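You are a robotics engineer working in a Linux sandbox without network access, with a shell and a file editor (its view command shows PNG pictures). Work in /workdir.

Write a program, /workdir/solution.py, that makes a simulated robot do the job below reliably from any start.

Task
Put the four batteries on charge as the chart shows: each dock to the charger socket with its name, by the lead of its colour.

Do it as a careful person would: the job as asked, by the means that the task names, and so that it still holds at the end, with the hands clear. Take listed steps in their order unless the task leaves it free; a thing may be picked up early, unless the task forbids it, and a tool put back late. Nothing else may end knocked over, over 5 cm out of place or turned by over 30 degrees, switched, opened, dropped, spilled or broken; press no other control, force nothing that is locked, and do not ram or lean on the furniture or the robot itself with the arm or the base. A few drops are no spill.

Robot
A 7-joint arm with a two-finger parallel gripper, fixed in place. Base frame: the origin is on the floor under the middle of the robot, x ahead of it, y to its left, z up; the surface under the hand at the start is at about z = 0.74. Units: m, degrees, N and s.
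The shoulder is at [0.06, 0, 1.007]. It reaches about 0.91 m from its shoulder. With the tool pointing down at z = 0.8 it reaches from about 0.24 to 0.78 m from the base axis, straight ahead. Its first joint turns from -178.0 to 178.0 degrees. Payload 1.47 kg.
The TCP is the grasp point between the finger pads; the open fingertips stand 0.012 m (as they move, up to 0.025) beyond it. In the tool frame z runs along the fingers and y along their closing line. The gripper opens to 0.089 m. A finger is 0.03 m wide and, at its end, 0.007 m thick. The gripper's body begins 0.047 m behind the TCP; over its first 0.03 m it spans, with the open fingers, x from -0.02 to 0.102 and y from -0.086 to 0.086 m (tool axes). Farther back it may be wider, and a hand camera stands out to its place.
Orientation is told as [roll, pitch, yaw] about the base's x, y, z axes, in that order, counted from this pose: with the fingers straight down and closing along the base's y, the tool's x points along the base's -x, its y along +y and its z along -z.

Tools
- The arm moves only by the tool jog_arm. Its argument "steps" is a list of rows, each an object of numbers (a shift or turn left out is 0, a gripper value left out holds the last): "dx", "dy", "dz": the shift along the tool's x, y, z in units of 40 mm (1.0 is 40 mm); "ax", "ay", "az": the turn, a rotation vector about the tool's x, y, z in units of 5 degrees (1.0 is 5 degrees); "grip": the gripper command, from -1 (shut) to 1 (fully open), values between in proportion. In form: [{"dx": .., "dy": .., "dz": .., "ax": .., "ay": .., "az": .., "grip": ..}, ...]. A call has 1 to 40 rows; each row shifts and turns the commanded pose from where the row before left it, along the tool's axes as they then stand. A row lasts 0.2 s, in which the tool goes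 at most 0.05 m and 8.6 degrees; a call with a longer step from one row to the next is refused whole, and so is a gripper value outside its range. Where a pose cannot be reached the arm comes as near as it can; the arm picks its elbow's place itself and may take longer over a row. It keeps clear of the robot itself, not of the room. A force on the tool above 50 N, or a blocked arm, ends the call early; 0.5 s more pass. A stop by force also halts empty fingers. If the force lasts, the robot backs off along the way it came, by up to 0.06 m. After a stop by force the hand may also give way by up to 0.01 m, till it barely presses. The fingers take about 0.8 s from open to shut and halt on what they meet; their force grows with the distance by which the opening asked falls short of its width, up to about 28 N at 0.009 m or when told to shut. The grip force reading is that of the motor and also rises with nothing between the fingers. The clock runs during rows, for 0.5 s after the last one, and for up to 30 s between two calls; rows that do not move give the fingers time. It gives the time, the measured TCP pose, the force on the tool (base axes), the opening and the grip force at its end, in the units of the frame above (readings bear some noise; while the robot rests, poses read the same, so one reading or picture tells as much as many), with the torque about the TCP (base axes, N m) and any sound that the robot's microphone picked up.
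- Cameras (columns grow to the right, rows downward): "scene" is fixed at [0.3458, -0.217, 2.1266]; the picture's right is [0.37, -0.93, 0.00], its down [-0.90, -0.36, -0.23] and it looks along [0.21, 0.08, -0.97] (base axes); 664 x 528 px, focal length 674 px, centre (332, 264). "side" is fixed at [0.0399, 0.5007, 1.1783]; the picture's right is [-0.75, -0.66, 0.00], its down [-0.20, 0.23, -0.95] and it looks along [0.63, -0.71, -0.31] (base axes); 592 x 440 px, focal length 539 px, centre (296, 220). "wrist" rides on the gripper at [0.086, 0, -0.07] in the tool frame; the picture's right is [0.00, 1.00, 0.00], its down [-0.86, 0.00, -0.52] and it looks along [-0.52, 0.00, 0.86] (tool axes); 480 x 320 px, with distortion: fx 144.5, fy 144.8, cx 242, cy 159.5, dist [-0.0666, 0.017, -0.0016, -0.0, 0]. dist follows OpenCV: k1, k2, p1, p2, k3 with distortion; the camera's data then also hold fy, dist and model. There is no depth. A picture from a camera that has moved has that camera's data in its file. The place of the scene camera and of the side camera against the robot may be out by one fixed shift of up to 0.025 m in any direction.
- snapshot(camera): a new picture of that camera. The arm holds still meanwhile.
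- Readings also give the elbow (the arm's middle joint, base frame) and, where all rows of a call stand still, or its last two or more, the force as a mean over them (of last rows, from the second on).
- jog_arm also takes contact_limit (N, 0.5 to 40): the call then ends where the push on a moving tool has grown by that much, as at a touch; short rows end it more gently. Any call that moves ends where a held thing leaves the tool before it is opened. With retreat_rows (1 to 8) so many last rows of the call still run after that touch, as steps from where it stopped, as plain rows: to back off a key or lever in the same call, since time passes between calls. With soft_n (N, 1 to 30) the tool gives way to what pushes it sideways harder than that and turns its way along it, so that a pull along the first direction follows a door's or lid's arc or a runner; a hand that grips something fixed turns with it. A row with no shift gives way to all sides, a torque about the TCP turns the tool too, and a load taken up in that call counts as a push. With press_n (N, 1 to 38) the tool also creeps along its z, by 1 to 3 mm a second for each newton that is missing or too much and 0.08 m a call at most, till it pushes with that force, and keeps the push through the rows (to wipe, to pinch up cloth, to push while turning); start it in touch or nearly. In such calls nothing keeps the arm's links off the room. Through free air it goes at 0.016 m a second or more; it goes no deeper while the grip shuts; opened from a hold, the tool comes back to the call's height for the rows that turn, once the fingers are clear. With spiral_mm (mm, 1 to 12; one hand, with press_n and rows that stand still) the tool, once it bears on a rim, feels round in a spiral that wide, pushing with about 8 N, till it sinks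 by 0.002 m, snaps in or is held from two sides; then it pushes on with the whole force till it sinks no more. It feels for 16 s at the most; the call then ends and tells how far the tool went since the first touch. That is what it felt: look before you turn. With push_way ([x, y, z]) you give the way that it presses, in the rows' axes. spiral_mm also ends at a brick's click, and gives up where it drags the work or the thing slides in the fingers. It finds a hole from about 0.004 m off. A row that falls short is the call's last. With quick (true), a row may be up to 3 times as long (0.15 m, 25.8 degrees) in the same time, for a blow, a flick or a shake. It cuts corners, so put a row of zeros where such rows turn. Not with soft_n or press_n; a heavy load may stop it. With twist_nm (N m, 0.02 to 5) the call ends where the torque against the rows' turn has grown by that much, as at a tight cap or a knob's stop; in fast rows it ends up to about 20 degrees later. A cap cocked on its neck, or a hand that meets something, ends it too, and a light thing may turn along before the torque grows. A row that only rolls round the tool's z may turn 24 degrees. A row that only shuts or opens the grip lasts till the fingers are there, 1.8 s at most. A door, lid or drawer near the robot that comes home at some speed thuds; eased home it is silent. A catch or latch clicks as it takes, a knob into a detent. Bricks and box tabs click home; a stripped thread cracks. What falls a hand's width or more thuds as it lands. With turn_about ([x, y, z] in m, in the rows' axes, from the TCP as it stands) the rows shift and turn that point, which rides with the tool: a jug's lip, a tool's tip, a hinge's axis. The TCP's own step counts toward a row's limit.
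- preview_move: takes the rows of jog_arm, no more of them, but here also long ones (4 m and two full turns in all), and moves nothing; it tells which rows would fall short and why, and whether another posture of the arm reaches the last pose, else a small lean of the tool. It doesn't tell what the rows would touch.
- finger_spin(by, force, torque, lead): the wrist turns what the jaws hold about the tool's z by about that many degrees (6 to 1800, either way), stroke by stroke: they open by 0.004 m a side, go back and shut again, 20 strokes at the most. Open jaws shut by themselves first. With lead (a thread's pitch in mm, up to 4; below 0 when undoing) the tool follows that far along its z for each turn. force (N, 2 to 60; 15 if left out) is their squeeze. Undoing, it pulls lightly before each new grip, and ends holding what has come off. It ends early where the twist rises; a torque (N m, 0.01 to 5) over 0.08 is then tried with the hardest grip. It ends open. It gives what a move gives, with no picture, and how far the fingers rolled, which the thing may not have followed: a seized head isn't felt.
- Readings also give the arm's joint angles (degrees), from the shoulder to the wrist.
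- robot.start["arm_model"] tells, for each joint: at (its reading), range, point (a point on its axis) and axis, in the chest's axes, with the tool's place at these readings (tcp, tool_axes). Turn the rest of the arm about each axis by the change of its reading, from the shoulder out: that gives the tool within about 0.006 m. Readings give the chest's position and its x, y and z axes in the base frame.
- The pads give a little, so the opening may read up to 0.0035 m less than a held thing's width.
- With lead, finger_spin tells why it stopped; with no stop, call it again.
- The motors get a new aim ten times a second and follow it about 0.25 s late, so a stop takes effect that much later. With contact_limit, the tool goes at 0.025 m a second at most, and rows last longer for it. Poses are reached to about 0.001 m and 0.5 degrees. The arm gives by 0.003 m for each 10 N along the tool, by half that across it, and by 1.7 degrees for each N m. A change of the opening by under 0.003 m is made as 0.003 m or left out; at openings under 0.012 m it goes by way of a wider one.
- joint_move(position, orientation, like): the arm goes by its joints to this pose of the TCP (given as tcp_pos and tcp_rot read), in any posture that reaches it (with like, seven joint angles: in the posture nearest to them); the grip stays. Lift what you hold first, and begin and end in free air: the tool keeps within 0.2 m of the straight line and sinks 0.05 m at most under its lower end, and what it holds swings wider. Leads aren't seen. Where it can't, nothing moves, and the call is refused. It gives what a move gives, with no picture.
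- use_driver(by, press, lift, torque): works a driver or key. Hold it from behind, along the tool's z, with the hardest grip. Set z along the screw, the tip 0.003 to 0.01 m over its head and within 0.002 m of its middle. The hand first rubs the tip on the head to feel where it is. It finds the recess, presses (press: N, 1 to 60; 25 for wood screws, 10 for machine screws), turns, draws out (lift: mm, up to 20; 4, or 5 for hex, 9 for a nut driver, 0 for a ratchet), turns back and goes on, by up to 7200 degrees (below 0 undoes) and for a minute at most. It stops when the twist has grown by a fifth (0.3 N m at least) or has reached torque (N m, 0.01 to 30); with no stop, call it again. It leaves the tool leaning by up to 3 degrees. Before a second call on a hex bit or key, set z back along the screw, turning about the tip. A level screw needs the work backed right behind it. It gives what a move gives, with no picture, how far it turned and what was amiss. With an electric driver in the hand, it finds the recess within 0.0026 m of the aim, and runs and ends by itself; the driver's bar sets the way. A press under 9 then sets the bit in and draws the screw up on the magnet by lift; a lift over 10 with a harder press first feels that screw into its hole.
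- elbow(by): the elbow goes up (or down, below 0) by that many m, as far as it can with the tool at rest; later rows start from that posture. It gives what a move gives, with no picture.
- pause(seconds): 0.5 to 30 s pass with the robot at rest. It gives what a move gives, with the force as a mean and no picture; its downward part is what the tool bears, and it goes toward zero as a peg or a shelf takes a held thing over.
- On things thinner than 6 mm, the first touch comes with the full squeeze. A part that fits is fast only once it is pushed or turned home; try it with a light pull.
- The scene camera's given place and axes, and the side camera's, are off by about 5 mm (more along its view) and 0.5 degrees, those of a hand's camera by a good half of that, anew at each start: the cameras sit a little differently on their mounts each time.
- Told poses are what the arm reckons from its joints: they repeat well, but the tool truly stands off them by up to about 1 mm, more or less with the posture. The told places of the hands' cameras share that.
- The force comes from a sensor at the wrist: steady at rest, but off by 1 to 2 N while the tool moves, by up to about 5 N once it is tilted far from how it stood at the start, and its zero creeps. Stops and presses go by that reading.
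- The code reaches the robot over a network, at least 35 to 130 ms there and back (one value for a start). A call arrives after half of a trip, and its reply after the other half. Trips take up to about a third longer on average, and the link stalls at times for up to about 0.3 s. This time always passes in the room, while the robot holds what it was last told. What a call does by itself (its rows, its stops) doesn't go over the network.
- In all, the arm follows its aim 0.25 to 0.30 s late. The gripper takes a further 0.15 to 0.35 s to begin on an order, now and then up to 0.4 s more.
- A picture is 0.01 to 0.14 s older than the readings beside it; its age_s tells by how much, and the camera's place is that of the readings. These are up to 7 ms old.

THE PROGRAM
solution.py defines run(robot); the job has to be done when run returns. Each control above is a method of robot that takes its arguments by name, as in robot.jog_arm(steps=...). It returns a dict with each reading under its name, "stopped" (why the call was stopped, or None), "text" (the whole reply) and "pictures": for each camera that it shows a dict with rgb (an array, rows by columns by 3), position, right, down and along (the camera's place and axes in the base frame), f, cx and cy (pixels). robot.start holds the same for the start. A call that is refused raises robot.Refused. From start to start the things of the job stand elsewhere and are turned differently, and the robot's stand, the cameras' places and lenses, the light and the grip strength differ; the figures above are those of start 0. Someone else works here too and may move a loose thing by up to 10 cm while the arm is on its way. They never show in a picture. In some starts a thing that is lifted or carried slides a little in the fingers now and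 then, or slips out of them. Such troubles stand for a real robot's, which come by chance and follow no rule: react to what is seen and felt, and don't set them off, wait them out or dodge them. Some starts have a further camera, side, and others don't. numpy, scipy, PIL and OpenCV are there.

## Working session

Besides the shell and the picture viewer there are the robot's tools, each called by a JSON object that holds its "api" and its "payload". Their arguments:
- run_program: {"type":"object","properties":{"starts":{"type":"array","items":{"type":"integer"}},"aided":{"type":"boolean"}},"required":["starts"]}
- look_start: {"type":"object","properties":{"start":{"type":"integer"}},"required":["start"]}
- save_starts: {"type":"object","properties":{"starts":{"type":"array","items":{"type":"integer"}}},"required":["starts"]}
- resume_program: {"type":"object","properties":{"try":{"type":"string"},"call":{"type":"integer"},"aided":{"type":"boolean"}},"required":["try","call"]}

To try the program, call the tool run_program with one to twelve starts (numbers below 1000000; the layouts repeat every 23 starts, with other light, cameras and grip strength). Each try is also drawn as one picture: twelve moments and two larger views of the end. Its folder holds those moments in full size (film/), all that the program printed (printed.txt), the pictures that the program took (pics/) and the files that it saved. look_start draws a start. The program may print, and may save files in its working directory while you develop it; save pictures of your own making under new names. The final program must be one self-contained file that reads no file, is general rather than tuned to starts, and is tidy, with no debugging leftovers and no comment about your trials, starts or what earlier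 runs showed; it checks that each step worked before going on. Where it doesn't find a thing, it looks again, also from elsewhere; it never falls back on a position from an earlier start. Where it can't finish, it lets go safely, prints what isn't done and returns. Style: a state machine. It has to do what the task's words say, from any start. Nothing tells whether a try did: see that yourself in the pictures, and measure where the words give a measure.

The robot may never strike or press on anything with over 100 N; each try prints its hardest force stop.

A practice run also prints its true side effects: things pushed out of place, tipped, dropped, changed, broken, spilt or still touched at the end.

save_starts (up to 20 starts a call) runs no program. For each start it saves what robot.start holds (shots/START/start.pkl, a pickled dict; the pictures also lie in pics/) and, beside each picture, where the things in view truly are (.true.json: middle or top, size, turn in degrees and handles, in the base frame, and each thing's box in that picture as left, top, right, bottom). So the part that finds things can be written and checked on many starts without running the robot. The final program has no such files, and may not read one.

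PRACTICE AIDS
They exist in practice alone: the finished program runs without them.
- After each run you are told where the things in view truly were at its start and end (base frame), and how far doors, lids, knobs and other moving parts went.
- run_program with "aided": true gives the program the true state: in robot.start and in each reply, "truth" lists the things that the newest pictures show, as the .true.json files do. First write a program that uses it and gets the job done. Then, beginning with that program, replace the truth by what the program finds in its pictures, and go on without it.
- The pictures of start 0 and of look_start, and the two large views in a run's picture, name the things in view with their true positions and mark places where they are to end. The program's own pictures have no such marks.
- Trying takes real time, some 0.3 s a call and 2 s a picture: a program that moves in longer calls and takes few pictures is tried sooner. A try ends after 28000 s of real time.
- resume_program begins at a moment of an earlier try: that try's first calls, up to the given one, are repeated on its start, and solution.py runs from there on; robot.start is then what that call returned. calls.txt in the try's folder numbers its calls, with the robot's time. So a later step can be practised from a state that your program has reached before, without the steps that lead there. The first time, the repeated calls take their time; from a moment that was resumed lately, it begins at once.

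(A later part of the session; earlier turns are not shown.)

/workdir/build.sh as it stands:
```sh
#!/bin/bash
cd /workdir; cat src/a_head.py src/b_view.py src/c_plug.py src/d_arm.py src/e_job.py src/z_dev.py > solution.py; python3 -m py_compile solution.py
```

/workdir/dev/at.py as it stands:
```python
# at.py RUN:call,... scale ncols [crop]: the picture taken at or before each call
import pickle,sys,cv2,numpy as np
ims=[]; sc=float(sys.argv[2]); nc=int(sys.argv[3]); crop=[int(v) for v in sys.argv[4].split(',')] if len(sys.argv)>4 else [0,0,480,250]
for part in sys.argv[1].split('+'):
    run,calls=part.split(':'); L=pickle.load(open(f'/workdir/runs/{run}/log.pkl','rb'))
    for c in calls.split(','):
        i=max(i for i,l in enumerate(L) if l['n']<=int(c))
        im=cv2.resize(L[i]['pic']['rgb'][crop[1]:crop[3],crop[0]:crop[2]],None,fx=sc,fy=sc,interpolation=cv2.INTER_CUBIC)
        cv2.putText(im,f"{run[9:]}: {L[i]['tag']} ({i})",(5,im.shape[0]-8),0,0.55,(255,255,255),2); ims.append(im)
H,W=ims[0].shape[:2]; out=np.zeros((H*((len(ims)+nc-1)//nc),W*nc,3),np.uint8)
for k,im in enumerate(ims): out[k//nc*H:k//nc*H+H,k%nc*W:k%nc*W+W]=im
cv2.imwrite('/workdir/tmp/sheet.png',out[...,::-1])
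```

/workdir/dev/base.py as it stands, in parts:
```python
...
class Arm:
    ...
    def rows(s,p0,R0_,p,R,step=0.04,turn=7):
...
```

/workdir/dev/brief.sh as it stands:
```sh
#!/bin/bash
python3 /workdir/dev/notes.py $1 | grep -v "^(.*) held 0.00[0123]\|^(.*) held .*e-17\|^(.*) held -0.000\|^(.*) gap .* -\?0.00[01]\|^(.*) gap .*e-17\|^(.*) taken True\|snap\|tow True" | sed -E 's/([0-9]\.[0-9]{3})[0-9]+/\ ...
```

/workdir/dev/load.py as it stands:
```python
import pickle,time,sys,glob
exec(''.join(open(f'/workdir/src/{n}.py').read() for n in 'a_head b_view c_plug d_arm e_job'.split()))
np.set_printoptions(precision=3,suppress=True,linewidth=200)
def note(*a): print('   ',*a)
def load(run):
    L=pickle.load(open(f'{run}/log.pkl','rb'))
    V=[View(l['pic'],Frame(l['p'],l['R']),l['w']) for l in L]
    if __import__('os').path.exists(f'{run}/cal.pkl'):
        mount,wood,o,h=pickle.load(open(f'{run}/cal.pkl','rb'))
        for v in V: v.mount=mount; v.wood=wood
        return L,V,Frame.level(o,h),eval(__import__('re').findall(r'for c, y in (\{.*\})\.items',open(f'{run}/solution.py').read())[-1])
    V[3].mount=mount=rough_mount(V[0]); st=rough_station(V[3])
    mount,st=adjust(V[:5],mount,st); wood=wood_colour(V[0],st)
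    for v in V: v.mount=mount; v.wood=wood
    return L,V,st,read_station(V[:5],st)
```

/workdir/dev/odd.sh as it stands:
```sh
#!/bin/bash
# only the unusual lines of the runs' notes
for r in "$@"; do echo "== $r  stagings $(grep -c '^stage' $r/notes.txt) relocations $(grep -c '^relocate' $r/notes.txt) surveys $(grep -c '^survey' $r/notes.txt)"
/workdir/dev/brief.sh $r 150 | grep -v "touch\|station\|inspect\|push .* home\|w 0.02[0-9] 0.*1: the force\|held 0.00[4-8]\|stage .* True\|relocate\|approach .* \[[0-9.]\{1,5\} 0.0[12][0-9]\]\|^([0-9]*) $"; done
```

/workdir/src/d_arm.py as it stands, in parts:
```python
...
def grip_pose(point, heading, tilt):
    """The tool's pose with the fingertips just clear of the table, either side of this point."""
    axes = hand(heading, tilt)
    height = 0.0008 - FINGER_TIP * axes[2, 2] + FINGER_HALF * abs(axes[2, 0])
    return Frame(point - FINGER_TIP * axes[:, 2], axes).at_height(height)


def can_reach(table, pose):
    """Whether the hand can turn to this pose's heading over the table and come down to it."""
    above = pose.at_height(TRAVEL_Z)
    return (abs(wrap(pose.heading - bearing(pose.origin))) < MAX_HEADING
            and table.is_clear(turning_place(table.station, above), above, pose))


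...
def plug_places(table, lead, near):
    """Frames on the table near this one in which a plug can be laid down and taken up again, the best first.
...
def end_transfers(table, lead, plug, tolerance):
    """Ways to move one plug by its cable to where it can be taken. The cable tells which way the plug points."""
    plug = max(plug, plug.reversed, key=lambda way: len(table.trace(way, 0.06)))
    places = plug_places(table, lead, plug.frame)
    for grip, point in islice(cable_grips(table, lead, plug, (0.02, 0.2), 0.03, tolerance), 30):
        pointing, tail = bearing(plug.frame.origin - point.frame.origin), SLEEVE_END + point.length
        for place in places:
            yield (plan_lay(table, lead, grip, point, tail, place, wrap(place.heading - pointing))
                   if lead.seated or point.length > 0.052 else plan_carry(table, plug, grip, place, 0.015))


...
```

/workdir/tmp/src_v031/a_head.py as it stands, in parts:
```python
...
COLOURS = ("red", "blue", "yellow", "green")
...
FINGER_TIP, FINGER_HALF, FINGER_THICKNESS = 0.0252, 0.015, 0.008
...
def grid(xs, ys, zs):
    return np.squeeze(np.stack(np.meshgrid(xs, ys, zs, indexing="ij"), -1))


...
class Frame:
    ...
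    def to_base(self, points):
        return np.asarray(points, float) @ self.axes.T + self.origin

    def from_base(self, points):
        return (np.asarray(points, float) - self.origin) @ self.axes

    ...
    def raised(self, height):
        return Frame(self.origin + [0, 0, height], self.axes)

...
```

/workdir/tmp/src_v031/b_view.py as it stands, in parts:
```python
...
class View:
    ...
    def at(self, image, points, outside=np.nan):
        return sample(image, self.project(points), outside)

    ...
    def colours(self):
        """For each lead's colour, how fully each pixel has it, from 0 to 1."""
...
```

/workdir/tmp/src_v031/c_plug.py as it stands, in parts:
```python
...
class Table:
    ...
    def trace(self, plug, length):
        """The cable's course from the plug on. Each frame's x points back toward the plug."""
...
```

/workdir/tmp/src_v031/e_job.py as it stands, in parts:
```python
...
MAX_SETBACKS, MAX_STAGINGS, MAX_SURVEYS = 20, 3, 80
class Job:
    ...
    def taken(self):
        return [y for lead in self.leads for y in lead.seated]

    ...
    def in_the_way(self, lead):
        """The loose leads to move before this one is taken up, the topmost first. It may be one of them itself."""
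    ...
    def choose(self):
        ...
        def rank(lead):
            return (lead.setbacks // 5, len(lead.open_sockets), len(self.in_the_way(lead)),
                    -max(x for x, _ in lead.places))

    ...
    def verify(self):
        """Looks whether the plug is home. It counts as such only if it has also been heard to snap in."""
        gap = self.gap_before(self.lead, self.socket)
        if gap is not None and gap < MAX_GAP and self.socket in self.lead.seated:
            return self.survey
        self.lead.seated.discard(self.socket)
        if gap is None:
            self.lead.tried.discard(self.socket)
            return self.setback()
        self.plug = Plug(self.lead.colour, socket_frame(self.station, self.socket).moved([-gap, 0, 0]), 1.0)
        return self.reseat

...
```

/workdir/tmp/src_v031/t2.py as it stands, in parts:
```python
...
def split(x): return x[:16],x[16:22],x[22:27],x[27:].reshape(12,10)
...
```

View /workdir/tmp/sheet.png

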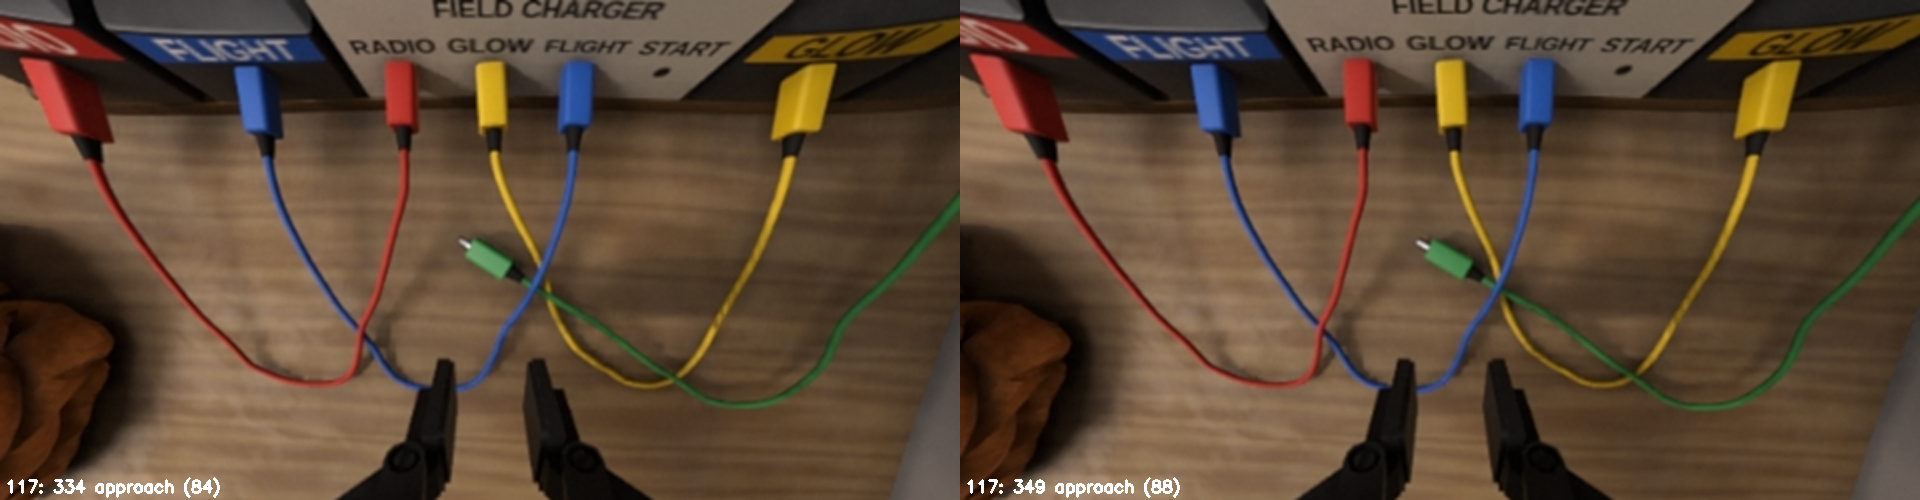

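```bash
cd /workdir; export OMP_NUM_THREADS=1; cat > dev/t22.py <<'EOF'
import sys; sys.argv=['x','runs/031_start117','147']
exec(open('/workdir/dev/replay.py').read())
T=j.table; p=j.plug; lead=j.lead
tr=T.trace(p,0.2); print(len(tr))
across = np.arange(-0.019, 0.0195, 0.001)
cells, apart = grid(np.arange(-0.017, 0.0175, 0.001), across, 0), np.abs(across)
snags = np.max([0.5 * T.raised[c] if c == lead.colour else T.glimpses[c] for c in COLOURS], axis=0)
for q in tr[1::2]:
    pl=q.frame.to_base(cells); o=0.022; m=apart < o / 2 + FINGER_THICKNESS + 0.0005
    print(round(q.length,3),st.from_base(q.frame.origin)[:2],round(q.frame.heading),q.shown,round((T.at(T.clutter,pl,1)*(apart>o/2-0.0035))[:,m].sum()),round((T.at(snags,pl)*(1+(apart<o/2)))[:,m].sum()),[can_reach(T,grip_pose(q.frame.origin,q.frame.heading+h,0)) for h in (0,180)])
print(len(plug_places(T,lead,p.frame)))
im=np.stack([T.glimpses['yellow'],T.colours['green'],T.raised['green']],-1)[::-1,::-1]; im[(T.heights>0)[::-1,::-1]]+=0.25
cv2.imwrite('/workdir/tmp/sheet.png',cv2.resize((np.clip(im,0,1)*255).astype(np.uint8)[50:260,220:560,::-1],None,fx=3,fy=3))
EOF
python3 dev/t22.py | tail -n 24
```

```text
    tow 280.0 False
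   -> survey 4.3 s
40
0.01 [-0.08   0.007] 38 True 61 659 [False, True]
0.02 [-0.088  0.002] 38 True 66 638 [True, True]
0.03 [-0.096 -0.004] 38 True 73 688 [True, True]
0.04 [-0.104 -0.01 ] 38 True 75 764 [True, True]
0.05 [-0.112 -0.016] 32 True 76 815 [True, True]
0.06 [-0.12  -0.022] 38 True 81 837 [True, True]
0.07 [-0.128 -0.028] 44 True 74 770 [True, True]
0.08 [-0.136 -0.035] 44 True 43 610 [True, True]
0.09 [-0.142 -0.042] 50 True 32 504 [True, True]
0.1 [-0.149 -0.05 ] 62 True 36 472 [True, True]
0.11 [-0.152 -0.06 ] 68 True 78 465 [True, True]
0.12 [-0.156 -0.069] 68 True 111 526 [True, True]
0.13 [-0.159 -0.078] 68 True 135 509 [True, True]
0.14 [-0.162 -0.088] 74 True 102 588 [True, True]
0.15 [-0.164 -0.098] 86 True 104 738 [True, True]
0.16 [-0.165 -0.108] 98 True 112 799 [True, True]
0.17 [-0.162 -0.117] 104 True 116 799 [True, True]
0.18 [-0.159 -0.127] 110 True 124 675 [True, True]
0.19 [-0.154 -0.136] 122 True 82 521 [np.False_, True]
0.2 [-0.148 -0.144] 128 True 12 422 [np.False_, True]
40
```

View /workdir/tmp/sheet.png

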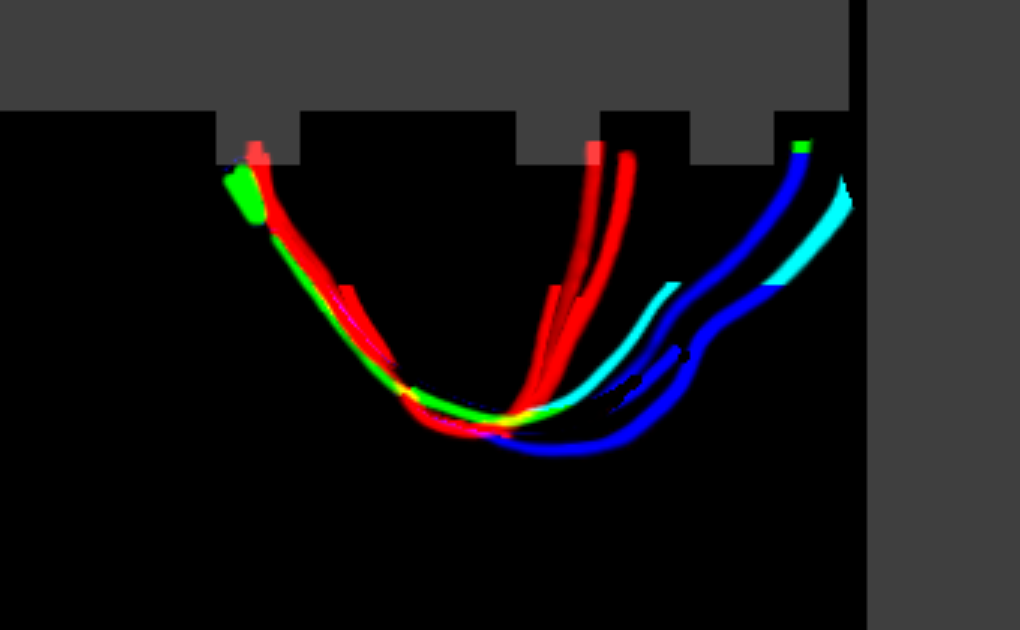

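```bash
cd /workdir; export OMP_NUM_THREADS=1; sed -i 's/(0.02, 0.2), 0.03, tolerance)/(0.02, 0.15), 0.03, tolerance)/' src/d_arm.py; cat > dev/passing.py <<'EOF'
# from the notes: first insertions with the places of both plugs, and the approaches that the second end took
import re,sys,numpy as np
W=dict(red=(0.06,0.217),blue=(-0.02,0.129),yellow=(-0.129,0.02),green=(-0.217,-0.06)); rows=[]
for run in sys.argv[1:]:
    n=0; taken=[]; seen={}; first={}; last=''
    for l in open(run+'/notes.txt'):
        m=re.match(r'#(\d+)',l)
        if m: n=int(m.group(1))
        if l.startswith('survey'): last=l
        m=re.match(r'push (\w+) (\S+) home',l)
        if m:
            c=m.group(1)
            if c not in first:
                P=[list(map(float,p.split())) for p in re.findall(r'\[([^\[\]]+)\]',re.search(c+r':\[(.*?\])\]',last).group(1))]
                first[c]=dict(run=run[5:],n=n,c=c,P=P,taken=list(taken),sock=float(m.group(2)),apps=0); rows.append(first[c])
            taken.append(float(m.group(2)))
        m=re.match(r'approach:? (?:not found )?(\w+)',l)
        if m and m.group(1) in first: first[m.group(1)]['apps']+=1
A={}
for r in rows:
    lo,hi=W[r['c']]; front=any(p[0]>-0.19 for p in r['P'])
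    passing=any(hi<t<p[1]+0.02 or p[1]-0.02<t<lo for t in r['taken'] for p in r['P'])
    A.setdefault((front,passing,bool(r['taken'])),[]).append(r['apps'])
    if r['apps']>2: print(r['run'],r['n'],r['c'],r['sock'],'apps',r['apps'],'front',front,'passing',passing,[[round(p[0],3),round(p[1],3),round(p[2])] for p in r['P']],r['taken'])
for k,v in A.items(): print('front,passing,others',k,len(v),np.bincount(v))
EOF
python3 dev/passing.py runs/02[0148]_* runs/031_*
```

```text
020_start15 221 blue -0.02 apps 4 front True passing False [[-0.184, 0.11, 10], [-0.292, 0.205, 45]] [0.02, -0.129, -0.217, -0.06]
020_start20 204 red 0.217 apps 5 front False passing True [[-0.192, -0.041, 32], [-0.275, 0.035, 49]] [0.02, -0.129, -0.02, 0.129]
020_start22 118 red 0.06 apps 4 front False passing False [[-0.224, 0.147, -13], [-0.224, 0.238, 5]] [-0.02, 0.129]
020_start22 332 green -0.217 apps 4 front False passing True [[-0.213, -0.034, 43], [-0.244, 0.004, 24]] [-0.02, 0.129, 0.06, 0.217, 0.02, -0.129]
021_start29 150 yellow 0.02 apps 13 front True passing False [[-0.086, -0.053, 35], [-0.098, -0.162, -46]] [-0.02, 0.129]
024_start101 194 red 0.217 apps 3 front True passing True [[-0.154, -0.044, -48], [-0.28, 0.242, 89]] [-0.02, 0.129, 0.02, -0.129]
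024_start102 72 blue -0.02 apps 5 front True passing False [[-0.095, 0.154, 2], [-0.11, 0.222, 48]] []
024_start104 374 yellow 0.02 apps 3 front False passing False [[-0.236, -0.101, 50], [-0.199, -0.16, -1]] [-0.217, -0.06, -0.02, 0.129, 0.217, 0.06]
024_start107 226 red 0.217 apps 5 front False passing True [[-0.229, -0.108, -49], [-0.228, -0.058, 0]] [0.02, -0.129, -0.217, -0.06]
028_start109 145 yellow 0.02 apps 5 front True passing False [[-0.081, -0.1, 17], [-0.111, -0.202, -54]] [-0.02, 0.129]
028_start111 69 yellow 0.02 apps 3 front True passing False [[-0.132, -0.137, -24], [-0.16, -0.19, -28]] []
028_start111 166 blue -0.02 apps 13 front True passing False [[-0.078, 0.13, -9], [-0.095, 0.233, 59]] [0.02, -0.129]
031_start117 135 green -0.217 apps 8 front True passing True [[-0.046, 0.047, 15], [-0.068, 0.1, 42]] [0.02, -0.129]
front,passing,others (True, False, False) 42 [ 0 40  0  1  0  1]
front,passing,others (True, False, True) 39 [ 0 28  7  0  1  1  0  0  0  0  0  0  0  2]
front,passing,others (False, False, True) 28 [ 0 21  5  1  1]
front,passing,others (False, True, True) 31 [ 0 19  9  0  1  2]
front,passing,others (True, True, True) 34 [ 0 23  9  1  0  0  0  0  1]
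front,passing,others (False, False, False) 2 [0 2]
```

```bash
cd /workdir; python3 - <<'EOF'
def sub(path, pairs):
    s=open(path).read()
    for a,b in pairs:
        assert a in s,(path,a)
        s=s.replace(a,b)
    open(path,'w').write(s)
sub('src/e_job.py',[
("""            return (lead.setbacks // 5, len(lead.open_sockets), len(self.in_the_way(lead)),
                    -max(x for x, _ in lead.places))""","""            patience = 12 if lead.seated else 5
            return (lead.setbacks // patience, len(lead.open_sockets), len(self.in_the_way(lead)),
                    -max(x for x, _ in lead.places))"""),
("""self.socket in self.lead.seated:
            return self.survey
""","""self.socket in self.lead.seated:
            self.lead.setbacks = self.lead.tows = 0
            return self.survey
"""),
("""        if gap is None:
            self.lead.tried.discard""","""        if gap is None or self.lead.setbacks >= MAX_SETBACKS:
            self.lead.tried.discard"""),
])
EOF
cp -r src tmp/src_v032; ./build.sh
```

```text
(no output)
```

{"api": "run_program", "payload": {"starts": [128,129,130,131,132,133,134,135,136,137,138,139]}}

```text
start 128: the program ran to its end; ended at 703 s after 378 calls; force stops 0; side effects: none; picture: runs/032_start128/film.png
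truly, at the start (base frame, m): red lead middle [0.556, -0.157, 0.743]; red plug middle [0.664, -0.146, 0.746], turned -101.0 degrees; red plug middle [0.653, -0.205, 0.746], turned -101.0 degrees; blue lead middle [0.523, 0.087, 0.743]; blue plug middle [0.63, 0.1, 0.746], turned -99.0 degrees; blue plug middle [0.621, 0.041, 0.746], turned -99.0 degrees; yellow lead middle [0.463, -0.191, 0.744]; yellow plug middle [0.563, -0.151, 0.747], turned -85.0 degrees; yellow plug middle [0.569, -0.212, 0.746], turned -84.0 degrees; green lead middle [0.53, -0.009, 0.743]; green plug middle [0.637, -0.008, 0.746], turned -106.0 degrees; green plug middle [0.621, -0.066, 0.746], turned -106.0 degrees
truly, at the end (base frame, m): red lead middle [0.606, 0.049, 0.76]; red plug middle [0.702, 0.127, 0.776], turned -89.0 degrees; red plug middle [0.702, -0.03, 0.776], turned -90.0 degrees; blue lead middle [0.603, -0.035, 0.759]; blue plug middle [0.7, 0.039, 0.776], turned -90.0 degrees; blue plug middle [0.7, -0.11, 0.776], turned -91.0 degrees; yellow lead middle [0.604, -0.143, 0.76]; yellow plug middle [0.701, -0.07, 0.776], turned -90.0 degrees; yellow plug middle [0.701, -0.219, 0.776], turned -89.0 degrees; green lead middle [0.606, -0.23, 0.759]; green plug middle [0.701, -0.15, 0.776], turned -90.0 degrees; green plug middle [0.702, -0.307, 0.776], turned -91.0 degrees; orange t-shirt middle [0.557, 0.274, 0.777], its own corners (two of the hem, then the upper outer ends) [[0.577, 0.219, 0.743], [0.54, 0.273, 0.741], [0.575, 0.366, 0.741], [0.607, 0.295, 0.741]], the middle of its top edge [0.574, 0.313, 0.793], 17% lying open
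All four docks are connected.

start 129: the program ran to its end; ended at 598 s after 322 calls; force stops 0; side effects: none; picture: runs/032_start129/film.png
truly, at the start (base frame, m): red lead middle [0.492, -0.173, 0.745]; red plug middle [0.599, -0.145, 0.746], turned -87.0 degrees; red plug middle [0.591, -0.198, 0.747], turned -85.0 degrees; blue lead middle [0.56, 0.089, 0.743]; blue plug middle [0.665, 0.114, 0.746], turned -93.0 degrees; blue plug middle [0.662, 0.054, 0.746], turned -93.0 degrees; yellow lead middle [0.496, -0.229, 0.743]; yellow plug middle [0.603, -0.246, 0.746], turned -111.0 degrees; yellow plug middle [0.578, -0.298, 0.746], turned -115.0 degrees; green lead middle [0.507, -0.046, 0.743]; green plug middle [0.591, 0.021, 0.746], turned -67.0 degrees; green plug middle [0.614, -0.034, 0.746], turned -67.0 degrees
truly, at the end (base frame, m): red lead middle [0.605, 0.047, 0.759]; red plug middle [0.702, 0.127, 0.776], turned -90.0 degrees; red plug middle [0.701, -0.03, 0.777], turned -90.0 degrees; blue lead middle [0.604, -0.035, 0.757]; blue plug middle [0.701, 0.039, 0.775], turned -89.0 degrees; blue plug middle [0.701, -0.11, 0.775], turned -91.0 degrees; yellow lead middle [0.604, -0.144, 0.759]; yellow plug middle [0.701, -0.07, 0.776], turned -90.0 degrees; yellow plug middle [0.701, -0.219, 0.776], turned -90.0 degrees; green lead middle [0.605, -0.229, 0.76]; green plug middle [0.701, -0.15, 0.777], turned -90.0 degrees; green plug middle [0.702, -0.307, 0.776], turned -90.0 degrees; orange t-shirt middle [0.557, 0.274, 0.777], its own corners (two of the hem, then the upper outer ends) [[0.577, 0.219, 0.743], [0.54, 0.273, 0.741], [0.575, 0.366, 0.741], [0.607, 0.295, 0.741]], the middle of its top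 edge [0.574, 0.313, 0.793], 17% lying open
All four docks are connected.

start 130: the program ran to its end; ended at 659 s after 345 calls; force stops 0; side effects: none; picture: runs/032_start130/film.png
truly, at the start (base frame, m): red lead middle [0.555, -0.137, 0.743]; red plug middle [0.661, -0.16, 0.746], turned -118.0 degrees; red plug middle [0.632, -0.212, 0.746], turned -118.0 degrees; blue lead middle [0.444, -0.042, 0.744]; blue plug middle [0.516, 0.04, 0.746], turned -57.0 degrees; blue plug middle [0.546, -0.012, 0.747], turned -57.0 degrees; yellow lead middle [0.552, -0.289, 0.743]; yellow plug middle [0.66, -0.286, 0.746], turned -105.0 degrees; yellow plug middle [0.644, -0.344, 0.746], turned -105.0 degrees; green lead middle [0.527, -0.025, 0.743]; green plug middle [0.63, 0.007, 0.746], turned -89.0 degrees; green plug middle [0.631, -0.053, 0.746], turned -89.0 degrees; orange t-shirt middle [0.557, 0.224, 0.777], its own corners (two of the hem, then the upper outer ends) [[0.577, 0.169, 0.743], [0.54, 0.223, 0.741], [0.574, 0.317, 0.741], [0.607, 0.245, 0.741]], the middle of its top edge [0.574, 0.263, 0.793], 17% lying open
truly, at the end (base frame, m): red lead middle [0.605, -0.001, 0.761]; red plug middle [0.702, -0.08, 0.776], turned 90.0 degrees; red plug middle [0.701, 0.077, 0.776], turned 90.0 degrees; blue lead middle [0.605, -0.084, 0.762]; blue plug middle [0.702, -0.16, 0.776], turned 90.0 degrees; blue plug middle [0.701, -0.011, 0.776], turned 90.0 degrees; yellow lead middle [0.604, -0.195, 0.758]; yellow plug middle [0.701, -0.12, 0.776], turned -89.0 degrees; yellow plug middle [0.702, -0.269, 0.776], turned -90.0 degrees; green lead middle [0.605, -0.279, 0.759]; green plug middle [0.7, -0.2, 0.776], turned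 -90.0 degrees; green plug middle [0.701, -0.357, 0.776], turned -90.0 degrees; orange t-shirt middle [0.557, 0.224, 0.777], its own corners (two of the hem, then the upper outer ends) [[0.577, 0.169, 0.743], [0.54, 0.223, 0.741], [0.574, 0.317, 0.741], [0.607, 0.245, 0.741]], the middle of its top edge [0.574, 0.263, 0.793], 17% lying open
All four docks are connected.

start 131: the program ran to its end; ended at 643 s after 348 calls; force stops 0; side effects: none; picture: runs/032_start131/film.png
truly, at the start (base frame, m): red lead middle [0.492, -0.088, 0.743]; red plug middle [0.6, -0.09, 0.746], turned -107.0 degrees; red plug middle [0.582, -0.147, 0.746], turned -107.0 degrees; blue lead middle [0.456, 0.044, 0.743]; blue plug middle [0.55, 0.097, 0.746], turned -77.0 degrees; blue plug middle [0.564, 0.038, 0.747], turned -77.0 degrees; yellow lead middle [0.51, -0.261, 0.743]; yellow plug middle [0.594, -0.195, 0.746], turned -68.0 degrees; yellow plug middle [0.617, -0.25, 0.746], turned -68.0 degrees; green lead middle [0.585, -0.016, 0.745]; green plug middle [0.659, -0.03, 0.746], turned -81.0 degrees; green plug middle [0.668, -0.089, 0.746], turned -81.0 degrees; orange t-shirt middle [0.557, 0.324, 0.777], its own corners (two of the hem, then the upper outer ends) [[0.577, 0.269, 0.743], [0.54, 0.323, 0.741], [0.574, 0.417, 0.741], [0.607, 0.345, 0.741]], the middle of its top edge [0.574, 0.363, 0.793], 17% lying open
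truly, at the end (base frame, m): red lead middle [0.605, 0.101, 0.76]; red plug middle [0.7, 0.177, 0.776], turned -90.0 degrees; red plug middle [0.702, 0.02, 0.776], turned -90.0 degrees; blue lead middle [0.604, 0.015, 0.758]; blue plug middle [0.701, 0.089, 0.776], turned -90.0 degrees; blue plug middle [0.7, -0.059, 0.776], turned -91.0 degrees; yellow lead middle [0.604, -0.095, 0.758]; yellow plug middle [0.7, -0.02, 0.776], turned -89.0 degrees; yellow plug middle [0.702, -0.169, 0.776], turned -90.0 degrees; green lead middle [0.615, -0.151, 0.761]; green plug middle [0.702, -0.1, 0.776], turned -89.0 degrees; green plug middle [0.701, -0.257, 0.776], turned -90.0 degrees; orange t-shirt middle [0.557, 0.324, 0.777], its own corners (two of the hem, then the upper outer ends) [[0.577, 0.269, 0.743], [0.54, 0.323, 0.741], [0.574, 0.417, 0.741], [0.607, 0.345, 0.741]], the middle of its top edge [0.574, 0.363, 0.793], 17% lying open
All four docks are connected.

start 132: the program ran to its end; ended at 656 s after 343 calls; force stops 0; side effects: none; picture: runs/032_start132/film.png
truly, at the start (base frame, m): red lead middle [0.522, -0.217, 0.743]; red plug middle [0.604, -0.147, 0.746], turned -67.0 degrees; red plug middle [0.628, -0.202, 0.747], turned -67.0 degrees; blue lead middle [0.562, 0.154, 0.743]; blue plug middle [0.667, 0.133, 0.746], turned -118.0 degrees; blue plug middle [0.64, 0.08, 0.746], turned -118.0 degrees; yellow lead middle [0.549, -0.238, 0.744]; yellow plug middle [0.663, -0.251, 0.746], turned -109.0 degrees; yellow plug middle [0.626, -0.306, 0.746], turned -111.0 degrees; green lead middle [0.481, -0.01, 0.743]; green plug middle [0.586, -0.031, 0.746], turned -117.0 degrees; green plug middle [0.559,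 -0.084, 0.746], turned -117.0 degrees
truly, at the end (base frame, m): red lead middle [0.605, 0.046, 0.76]; red plug middle [0.701, 0.127, 0.776], turned -90.0 degrees; red plug middle [0.702, -0.03, 0.776], turned -90.0 degrees; blue lead middle [0.605, -0.035, 0.758]; blue plug middle [0.702, 0.039, 0.776], turned -90.0 degrees; blue plug middle [0.702, -0.11, 0.776], turned -91.0 degrees; yellow lead middle [0.604, -0.145, 0.759]; yellow plug middle [0.701, -0.07, 0.776], turned -89.0 degrees; yellow plug middle [0.702, -0.219, 0.776], turned -90.0 degrees; green lead middle [0.605, -0.228, 0.76]; green plug middle [0.702, -0.15, 0.777], turned -90.0 degrees; green plug middle [0.701, -0.307, 0.776], turned -90.0 degrees; orange t-shirt middle [0.557, 0.274, 0.777], its own corners (two of the hem, then the upper outer ends) [[0.577, 0.219, 0.743], [0.54, 0.273, 0.741], [0.575, 0.366, 0.741], [0.607, 0.295, 0.741]], the middle of its top edge [0.574, 0.313, 0.793], 17% lying open
All four docks are connected.

start 133: the program ran to its end; ended at 654 s after 328 calls; force stops 0; side effects: none; picture: runs/032_start133/film.png
truly, at the start (base frame, m): red lead middle [0.543, -0.123, 0.744]; red plug middle [0.639, -0.071, 0.746], turned -77.0 degrees; red plug middle [0.649, -0.129, 0.746], turned -79.0 degrees; blue lead middle [0.433, 0.146, 0.743]; blue plug middle [0.541, 0.151, 0.746], turned -104.0 degrees; blue plug middle [0.527, 0.093, 0.746], turned -104.0 degrees; yellow lead middle [0.513, -0.206, 0.745]; yellow plug middle [0.614, -0.23, 0.746], turned -121.0 degrees; yellow plug middle [0.591, -0.285, 0.746], turned -119.0 degrees; green lead middle [0.504, -0.021, 0.743]; green plug middle [0.599, 0.029, 0.746], turned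 -78.0 degrees; green plug middle [0.611, -0.029, 0.746], turned -78.0 degrees
truly, at the end (base frame, m): red lead middle [0.605, 0.102, 0.759]; red plug middle [0.701, 0.177, 0.775], turned -89.0 degrees; red plug middle [0.701, 0.02, 0.776], turned -90.0 degrees; blue lead middle [0.605, 0.015, 0.758]; blue plug middle [0.702, 0.089, 0.776], turned -90.0 degrees; blue plug middle [0.701, -0.06, 0.776], turned -90.0 degrees; yellow lead middle [0.604, -0.096, 0.758]; yellow plug middle [0.701, -0.02, 0.776], turned -90.0 degrees; yellow plug middle [0.701, -0.169, 0.775], turned -90.0 degrees; green lead middle [0.605, -0.181, 0.76]; green plug middle [0.701, -0.1, 0.776], turned -90.0 degrees; green plug middle [0.701, -0.257, 0.776], turned -90.0 degrees; orange t-shirt middle [0.557, 0.324, 0.777], its own corners (two of the hem, then the upper outer ends) [[0.577, 0.269, 0.743], [0.54, 0.323, 0.741], [0.574, 0.417, 0.741], [0.607, 0.345, 0.741]], the middle of its top edge [0.574, 0.363, 0.793], 17% lying open
All four docks are connected.

start 134: the program ran to its end; ended at 677 s after 339 calls; force stops 0; side effects: none; picture: runs/032_start134/film.png
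truly, at the start (base frame, m): red lead middle [0.565, -0.119, 0.745]; red plug middle [0.67, -0.11, 0.746], turned -101.0 degrees; red plug middle [0.659, -0.169, 0.746], turned -101.0 degrees; blue lead middle [0.561, 0.056, 0.743]; blue plug middle [0.639, 0.129, 0.746], turned -63.0 degrees; blue plug middle [0.666, 0.077, 0.746], turned -65.0 degrees; yellow lead middle [0.477, -0.206, 0.743]; yellow plug middle [0.582, -0.226, 0.746], turned -117.0 degrees; yellow plug middle [0.555, -0.28, 0.746], turned -117.0 degrees; green lead middle [0.502, -0.019, 0.744]; green plug middle [0.606, -0.039, 0.747], turned -119.0 degrees; green plug middle [0.581, -0.095, 0.746], turned -119.0 degrees
truly, at the end (base frame, m): red lead middle [0.605, 0.05, 0.759]; red plug middle [0.702, 0.127, 0.776], turned -89.0 degrees; red plug middle [0.701, -0.03, 0.776], turned -90.0 degrees; blue lead middle [0.605, -0.035, 0.758]; blue plug middle [0.701, 0.039, 0.776], turned -90.0 degrees; blue plug middle [0.702, -0.11, 0.776], turned -90.0 degrees; yellow lead middle [0.605, -0.14, 0.76]; yellow plug middle [0.702, -0.07, 0.776], turned -90.0 degrees; yellow plug middle [0.702, -0.219, 0.776], turned -90.0 degrees; green lead middle [0.605, -0.229, 0.758]; green plug middle [0.701, -0.15, 0.776], turned -90.0 degrees; green plug middle [0.701, -0.307, 0.776], turned -91.0 degrees; orange t-shirt middle [0.557, 0.274, 0.777], its own corners (two of the hem, then the upper outer ends) [[0.577, 0.219, 0.743], [0.54, 0.273, 0.741], [0.575, 0.366, 0.741], [0.607, 0.295, 0.741]], the middle of its top edge [0.574, 0.313, 0.793], 17% lying open
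All four docks are connected.

start 135: the program ran to its end; ended at 661 s after 361 calls; force stops 0; side effects: none; picture: runs/032_start135/film.png
truly, at the start (base frame, m): red lead middle [0.501, -0.174, 0.743]; red plug middle [0.598, -0.147, 0.746], turned -81.0 degrees; red plug middle [0.608, -0.207, 0.746], turned -81.0 degrees; blue lead middle [0.487, 0.089, 0.743]; blue plug middle [0.589, 0.125, 0.746], turned -87.0 degrees; blue plug middle [0.592, 0.065, 0.746], turned -87.0 degrees; yellow lead middle [0.456, -0.278, 0.743]; yellow plug middle [0.541, -0.213, 0.747], turned -69.0 degrees; yellow plug middle [0.563, -0.269, 0.746], turned -69.0 degrees; green lead middle [0.531, -0.034, 0.743]; green plug middle [0.62, 0.027, 0.746], turned -72.0 degrees; green plug middle [0.639, -0.029, 0.746], turned -72.0 degrees
truly, at the end (base frame, m): red lead middle [0.607, 0.059, 0.762]; red plug middle [0.701, 0.127, 0.776], turned -89.0 degrees; red plug middle [0.701, -0.03, 0.777], turned -90.0 degrees; blue lead middle [0.604, -0.035, 0.758]; blue plug middle [0.702, 0.039, 0.776], turned -90.0 degrees; blue plug middle [0.701, -0.109, 0.776], turned -91.0 degrees; yellow lead middle [0.603, -0.144, 0.76]; yellow plug middle [0.7, -0.07, 0.776], turned -90.0 degrees; yellow plug middle [0.7, -0.219, 0.777], turned -90.0 degrees; green lead middle [0.606, -0.228, 0.758]; green plug middle [0.702, -0.15, 0.776], turned -90.0 degrees; green plug middle [0.701, -0.306, 0.776], turned -91.0 degrees; orange t-shirt middle [0.557, 0.274, 0.777], its own corners (two of the hem, then the upper outer ends) [[0.577, 0.219, 0.743], [0.54, 0.273, 0.741], [0.574, 0.367, 0.741], [0.607, 0.295, 0.741]], the middle of its top edge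 [0.574, 0.313, 0.793], 17% lying open
All four docks are connected.

start 136: the program ran to its end; ended at 671 s after 344 calls; force stops 0; side effects: none; picture: runs/032_start136/film.png
truly, at the start (base frame, m): red lead middle [0.532, -0.128, 0.743]; red plug middle [0.607, -0.052, 0.746], turned -64.0 degrees; red plug middle [0.638, -0.104, 0.746], turned -61.0 degrees; blue lead middle [0.513, 0.11, 0.743]; blue plug middle [0.598, 0.176, 0.746], turned -68.0 degrees; blue plug middle [0.62, 0.12, 0.746], turned -69.0 degrees; yellow lead middle [0.465, -0.16, 0.744]; yellow plug middle [0.561, -0.121, 0.747], turned -86.0 degrees; yellow plug middle [0.572, -0.17, 0.746], turned -78.0 degrees; green lead middle [0.491, 0.08, 0.744]; green plug middle [0.604, 0.077, 0.747], turned -105.0 degrees; green plug middle [0.575, 0.02, 0.746], turned -105.0 degrees; orange t-shirt middle [0.557, 0.324, 0.777], its own corners (two of the hem, then the upper outer ends) [[0.577, 0.269, 0.743], [0.54, 0.323, 0.741], [0.574, 0.417, 0.741], [0.607, 0.345, 0.741]], the middle of its top edge [0.574, 0.363, 0.793], 17% lying open
truly, at the end (base frame, m): red lead middle [0.605, 0.099, 0.759]; red plug middle [0.701, 0.177, 0.776], turned -90.0 degrees; red plug middle [0.701, 0.02, 0.776], turned -90.0 degrees; blue lead middle [0.604, 0.014, 0.763]; blue plug middle [0.701, -0.06, 0.776], turned 90.0 degrees; blue plug middle [0.701, 0.089, 0.776], turned 90.0 degrees; yellow lead middle [0.604, -0.093, 0.758]; yellow plug middle [0.7, -0.02, 0.776], turned -90.0 degrees; yellow plug middle [0.701, -0.169, 0.776], turned -90.0 degrees; green lead middle [0.605, -0.177, 0.759]; green plug middle [0.701, -0.1, 0.776], turned -90.0 degrees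; green plug middle [0.701, -0.257, 0.776], turned -90.0 degrees; orange t-shirt middle [0.557, 0.324, 0.777], its own corners (two of the hem, then the upper outer ends) [[0.577, 0.269, 0.743], [0.54, 0.323, 0.741], [0.574, 0.417, 0.741], [0.607, 0.345, 0.741]], the middle of its top edge [0.574, 0.363, 0.793], 17% lying open
All four docks are connected.

start 137: the program ran to its end; ended at 619 s after 323 calls; force stops 0; side effects: none; picture: runs/032_start137/film.png
truly, at the start (base frame, m): red lead middle [0.573, -0.141, 0.744]; red plug middle [0.674, -0.1, 0.746], turned -90.0 degrees; red plug middle [0.674, -0.16, 0.746], turned -90.0 degrees; blue lead middle [0.543, 0.026, 0.743]; blue plug middle [0.614, 0.107, 0.746], turned -58.0 degrees; blue plug middle [0.646, 0.057, 0.746], turned -58.0 degrees; yellow lead middle [0.564, -0.258, 0.743]; yellow plug middle [0.652, -0.196, 0.746], turned -71.0 degrees; yellow plug middle [0.672, -0.252, 0.746], turned -71.0 degrees; green lead middle [0.487, -0.164, 0.743]; green plug middle [0.567, -0.092, 0.746], turned -64.0 degrees; green plug middle [0.593, -0.146, 0.746], turned -64.0 degrees; orange t-shirt middle [0.557, 0.274, 0.777], its own corners (two of the hem, then the upper outer ends) [[0.577, 0.219, 0.743], [0.54, 0.273, 0.741], [0.574, 0.367, 0.741], [0.607, 0.295, 0.741]], the middle of its top edge [0.574, 0.313, 0.793], 17% lying open
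truly, at the end (base frame, m): red lead middle [0.605, 0.043, 0.76]; red plug middle [0.701, 0.127, 0.776], turned -90.0 degrees; red plug middle [0.702, -0.03, 0.776], turned -90.0 degrees; blue lead middle [0.605, -0.035, 0.758]; blue plug middle [0.702, 0.039, 0.776], turned -90.0 degrees; blue plug middle [0.702, -0.11, 0.776], turned -91.0 degrees; yellow lead middle [0.604, -0.144, 0.76]; yellow plug middle [0.702, -0.07, 0.776], turned -89.0 degrees; yellow plug middle [0.701, -0.219, 0.777], turned -90.0 degrees; green lead middle [0.606, -0.23, 0.759]; green plug middle [0.701, -0.15, 0.776], turned -90.0 degrees; green plug middle [0.702, -0.307, 0.776], turned -91.0 degrees; orange t-shirt middle [0.557, 0.274, 0.777], its own corners (two of the hem, then the upper outer ends) [[0.577, 0.219, 0.743], [0.54, 0.273, 0.741], [0.574, 0.367, 0.741], [0.607, 0.295, 0.741]], the middle of its top edge [0.574, 0.313, 0.793], 17% lying open
All four docks are connected.

start 138: the program ran to its end; ended at 711 s after 355 calls; force stops 0; side effects: none; picture: runs/032_start138/film.png
truly, at the start (base frame, m): red lead middle [0.501, -0.184, 0.743]; red plug middle [0.589, -0.12, 0.746], turned -70.0 degrees; red plug middle [0.608, -0.177, 0.746], turned -70.0 degrees; blue lead middle [0.497, 0.078, 0.744]; blue plug middle [0.596, 0.126, 0.746], turned -75.0 degrees; blue plug middle [0.599, 0.074, 0.747], turned -75.0 degrees; yellow lead middle [0.467, -0.249, 0.744]; yellow plug middle [0.57, -0.218, 0.747], turned -87.0 degrees; yellow plug middle [0.572, -0.277, 0.746], turned -90.0 degrees; green lead middle [0.538, 0.016, 0.743]; green plug middle [0.645, 0.008, 0.746], turned -110.0 degrees; green plug middle [0.624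, -0.048, 0.746], turned -110.0 degrees; orange t-shirt middle [0.557, 0.274, 0.777], its own corners (two of the hem, then the upper outer ends) [[0.577, 0.219, 0.743], [0.54, 0.273, 0.741], [0.574, 0.367, 0.741], [0.607, 0.295, 0.741]], the middle of its top edge [0.574, 0.313, 0.793], 17% lying open
truly, at the end (base frame, m): red lead middle [0.604, 0.05, 0.76]; red plug middle [0.7, 0.127, 0.776], turned -90.0 degrees; red plug middle [0.701, -0.03, 0.777], turned -90.0 degrees; blue lead middle [0.604, -0.035, 0.758]; blue plug middle [0.701, 0.039, 0.776], turned -90.0 degrees; blue plug middle [0.701, -0.11, 0.776], turned -90.0 degrees; yellow lead middle [0.604, -0.144, 0.761]; yellow plug middle [0.7, -0.07, 0.776], turned -89.0 degrees; yellow plug middle [0.701, -0.219, 0.777], turned -90.0 degrees; green lead middle [0.605, -0.229, 0.758]; green plug middle [0.701, -0.15, 0.776], turned -89.0 degrees; green plug middle [0.702, -0.307, 0.776], turned -91.0 degrees; orange t-shirt middle [0.557, 0.274, 0.777], its own corners (two of the hem, then the upper outer ends) [[0.577, 0.219, 0.743], [0.54, 0.273, 0.741], [0.574, 0.367, 0.741], [0.607, 0.295, 0.741]], the middle of its top edge [0.574, 0.313, 0.793], 17% lying open
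All four docks are connected.

start 139: the program ran to its end; ended at 490 s after 285 calls; force stops 0; side effects: none; picture: runs/032_start139/film.png
truly, at the start (base frame, m): red lead middle [0.472, -0.035, 0.743]; red plug middle [0.578, -0.018, 0.746], turned -97.0 degrees; red plug middle [0.57, -0.078, 0.746], turned -97.0 degrees; blue lead middle [0.481, 0.178, 0.743]; blue plug middle [0.57, 0.238, 0.746], turned -72.0 degrees; blue plug middle [0.588, 0.181, 0.746], turned -72.0 degrees; yellow lead middle [0.525, -0.199, 0.743]; yellow plug middle [0.631, -0.182, 0.746], turned -97.0 degrees; yellow plug middle [0.623, -0.242, 0.746], turned -97.0 degrees; green lead middle [0.503, 0.087, 0.743]; green plug middle [0.609, 0.104, 0.746], turned -97.0 degrees; green plug middle [0.601, 0.044, 0.746], turned -97.0 degrees
truly, at the end (base frame, m): red lead middle [0.604, 0.151, 0.759]; red plug middle [0.701, 0.227, 0.776], turned -90.0 degrees; red plug middle [0.7, 0.07, 0.776], turned -90.0 degrees; blue lead middle [0.604, 0.064, 0.759]; blue plug middle [0.701, 0.139, 0.776], turned -90.0 degrees; blue plug middle [0.702, -0.009, 0.776], turned -91.0 degrees; yellow lead middle [0.605, -0.044, 0.758]; yellow plug middle [0.701, 0.03, 0.776], turned -89.0 degrees; yellow plug middle [0.702, -0.119, 0.776], turned -90.0 degrees; green lead middle [0.605, -0.129, 0.76]; green plug middle [0.701, -0.05, 0.777], turned -90.0 degrees; green plug middle [0.702, -0.207, 0.776], turned -91.0 degrees; orange t-shirt middle [0.557, 0.374, 0.777], its own corners (two of the hem, then the upper outer ends) [[0.577, 0.319, 0.743], [0.54, 0.373, 0.741], [0.574, 0.467, 0.741], [0.607, 0.395, 0.741]], the middle of its top edge [0.574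, 0.413, 0.793], 17% lying open
All four docks are connected.
```

```bash
cd /workdir; ls runs | tail -n 13 | tr '\n' ' '; diff -rq src tmp/src_v032; dev/odd.sh runs/032_* | cut -c1-150 | grep -v "[0-9]) arrived$\|1: the force on the tool changed\|tow 35 True"
```

```text
031_start127 032_start128 032_start129 032_start130 032_start131 032_start132 032_start133 032_start134 032_start135 032_start136 032_start137 032_start138 032_start139 == runs/032_start128  stagings 2 relocations 5 surveys 14
#235 move t474 [0.536 -0.181 0.777] [-0.1 0.2 -110] F [-0.5 -0.2 -0.1] w 0.003 27.9  12: the force on the tool changed by as much as was asked; 
(240) not arrived
(286) approach: not found yellow
(294) approach yellow 0.02 [-0.190 -0.117] heading 25.09 1.055 None
(294) tow 45 True
== runs/032_start129  stagings 2 relocations 3 surveys 11
#105 move t228 [0.343 0.081 0.768] [0.1 0 -89.8] F [-0.2 0.2 1.3] w 0.003 28.3  27: the force on the tool changed by as much as was asked; 
(110) not arrived
== runs/032_start130  stagings 4 relocations 4 surveys 12
(57) taken False 0.005
(61) not arrived
== runs/032_start131  stagings 2 relocations 4 surveys 12
(262) approach green -0.06 [-0.235 -0.117] heading 52.9 0.975 None
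== runs/032_start132  stagings 2 relocations 4 surveys 12
(118) approach yellow 0.02 [-0.051 -0.151] heading -12.5 1.058 None
== runs/032_start133  stagings 3 relocations 3 surveys 11
== runs/032_start134  stagings 4 relocations 4 surveys 12
== runs/032_start135  stagings 1 relocations 5 surveys 13
(299) taken False 0
(303) not arrived
(312) tow 55 True
== runs/032_start136  stagings 3 relocations 4 surveys 12
== runs/032_start137  stagings 2 relocations 3 surveys 11
(210) approach yellow -0.129 [-0.041 -0.153] heading -35.33 1.065 None
== runs/032_start138  stagings 3 relocations 5 surveys 13
(218) gap red 0.217 0.002
== runs/032_start139  stagings 1 relocations 1 surveys 9
```

```bash
cd /workdir; cat runs/02[48]_*/notes.txt runs/03[12]_*/notes.txt | grep '^gap' | awk '{k=$3; v=$4*1000; if(v<0.001&&v>-0.001)v=0; n[k]++; s[k]+=v; if(v>m[k])m[k]=v} END{for(k in n) printf "%s n=%d mean=%.2f max=%.1f\n",k,n[k],s[k]/n[k],m[k]}' | sort -g; cat runs/02[48]_*/notes.txt runs/03[12]_*/notes.txt | grep '^push' | awk '{print $4}' | sort | uniq -c; cat runs/03[12]_*/notes.txt | grep '^held' | awk '{printf "%.4f\n",$2}' | sort -g | uniq -c | awk '{printf "%s:%s ",$2,$1}'; grep -c "left the tool" runs/03[12]_*/notes.txt | grep -v ":0"; export OMP_NUM_THREADS=1; python3 dev/at.py 032_start128:282,286,294+032_start130:51+032_start135:294+032_start138:218 1.3 3
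```

```text
-0.217 n=40 mean=0.07 max=1.2
-0.129 n=40 mean=0.23 max=1.6
-0.06 n=40 mean=0.18 max=1.6
-0.02 n=40 mean=0.34 max=1.4
0.02 n=42 mean=0.47 max=1.8
0.06 n=40 mean=0.40 max=1.6
0.129 n=39 mean=0.41 max=1.6
0.217 n=40 mean=0.88 max=2.0
    320 home
-0.0002:2 0.0000:2 0.0002:14 0.0004:14 0.0006:23 0.0008:21 0.0010:40 0.0012:36 0.0014:52 0.0016:31 0.0018:32 0.0020:22 0.0022:11 0.0024:17 0.0026:19 0.0028:7 0.0030:12 0.0032:3 0.0034:6 0.0036:3 0.0038:5 0.0040:1 0.0042:2 0.0044:1 0.0046:2 0.0048:2 0.0052:2 0.0054:1 0.0056:1 
```

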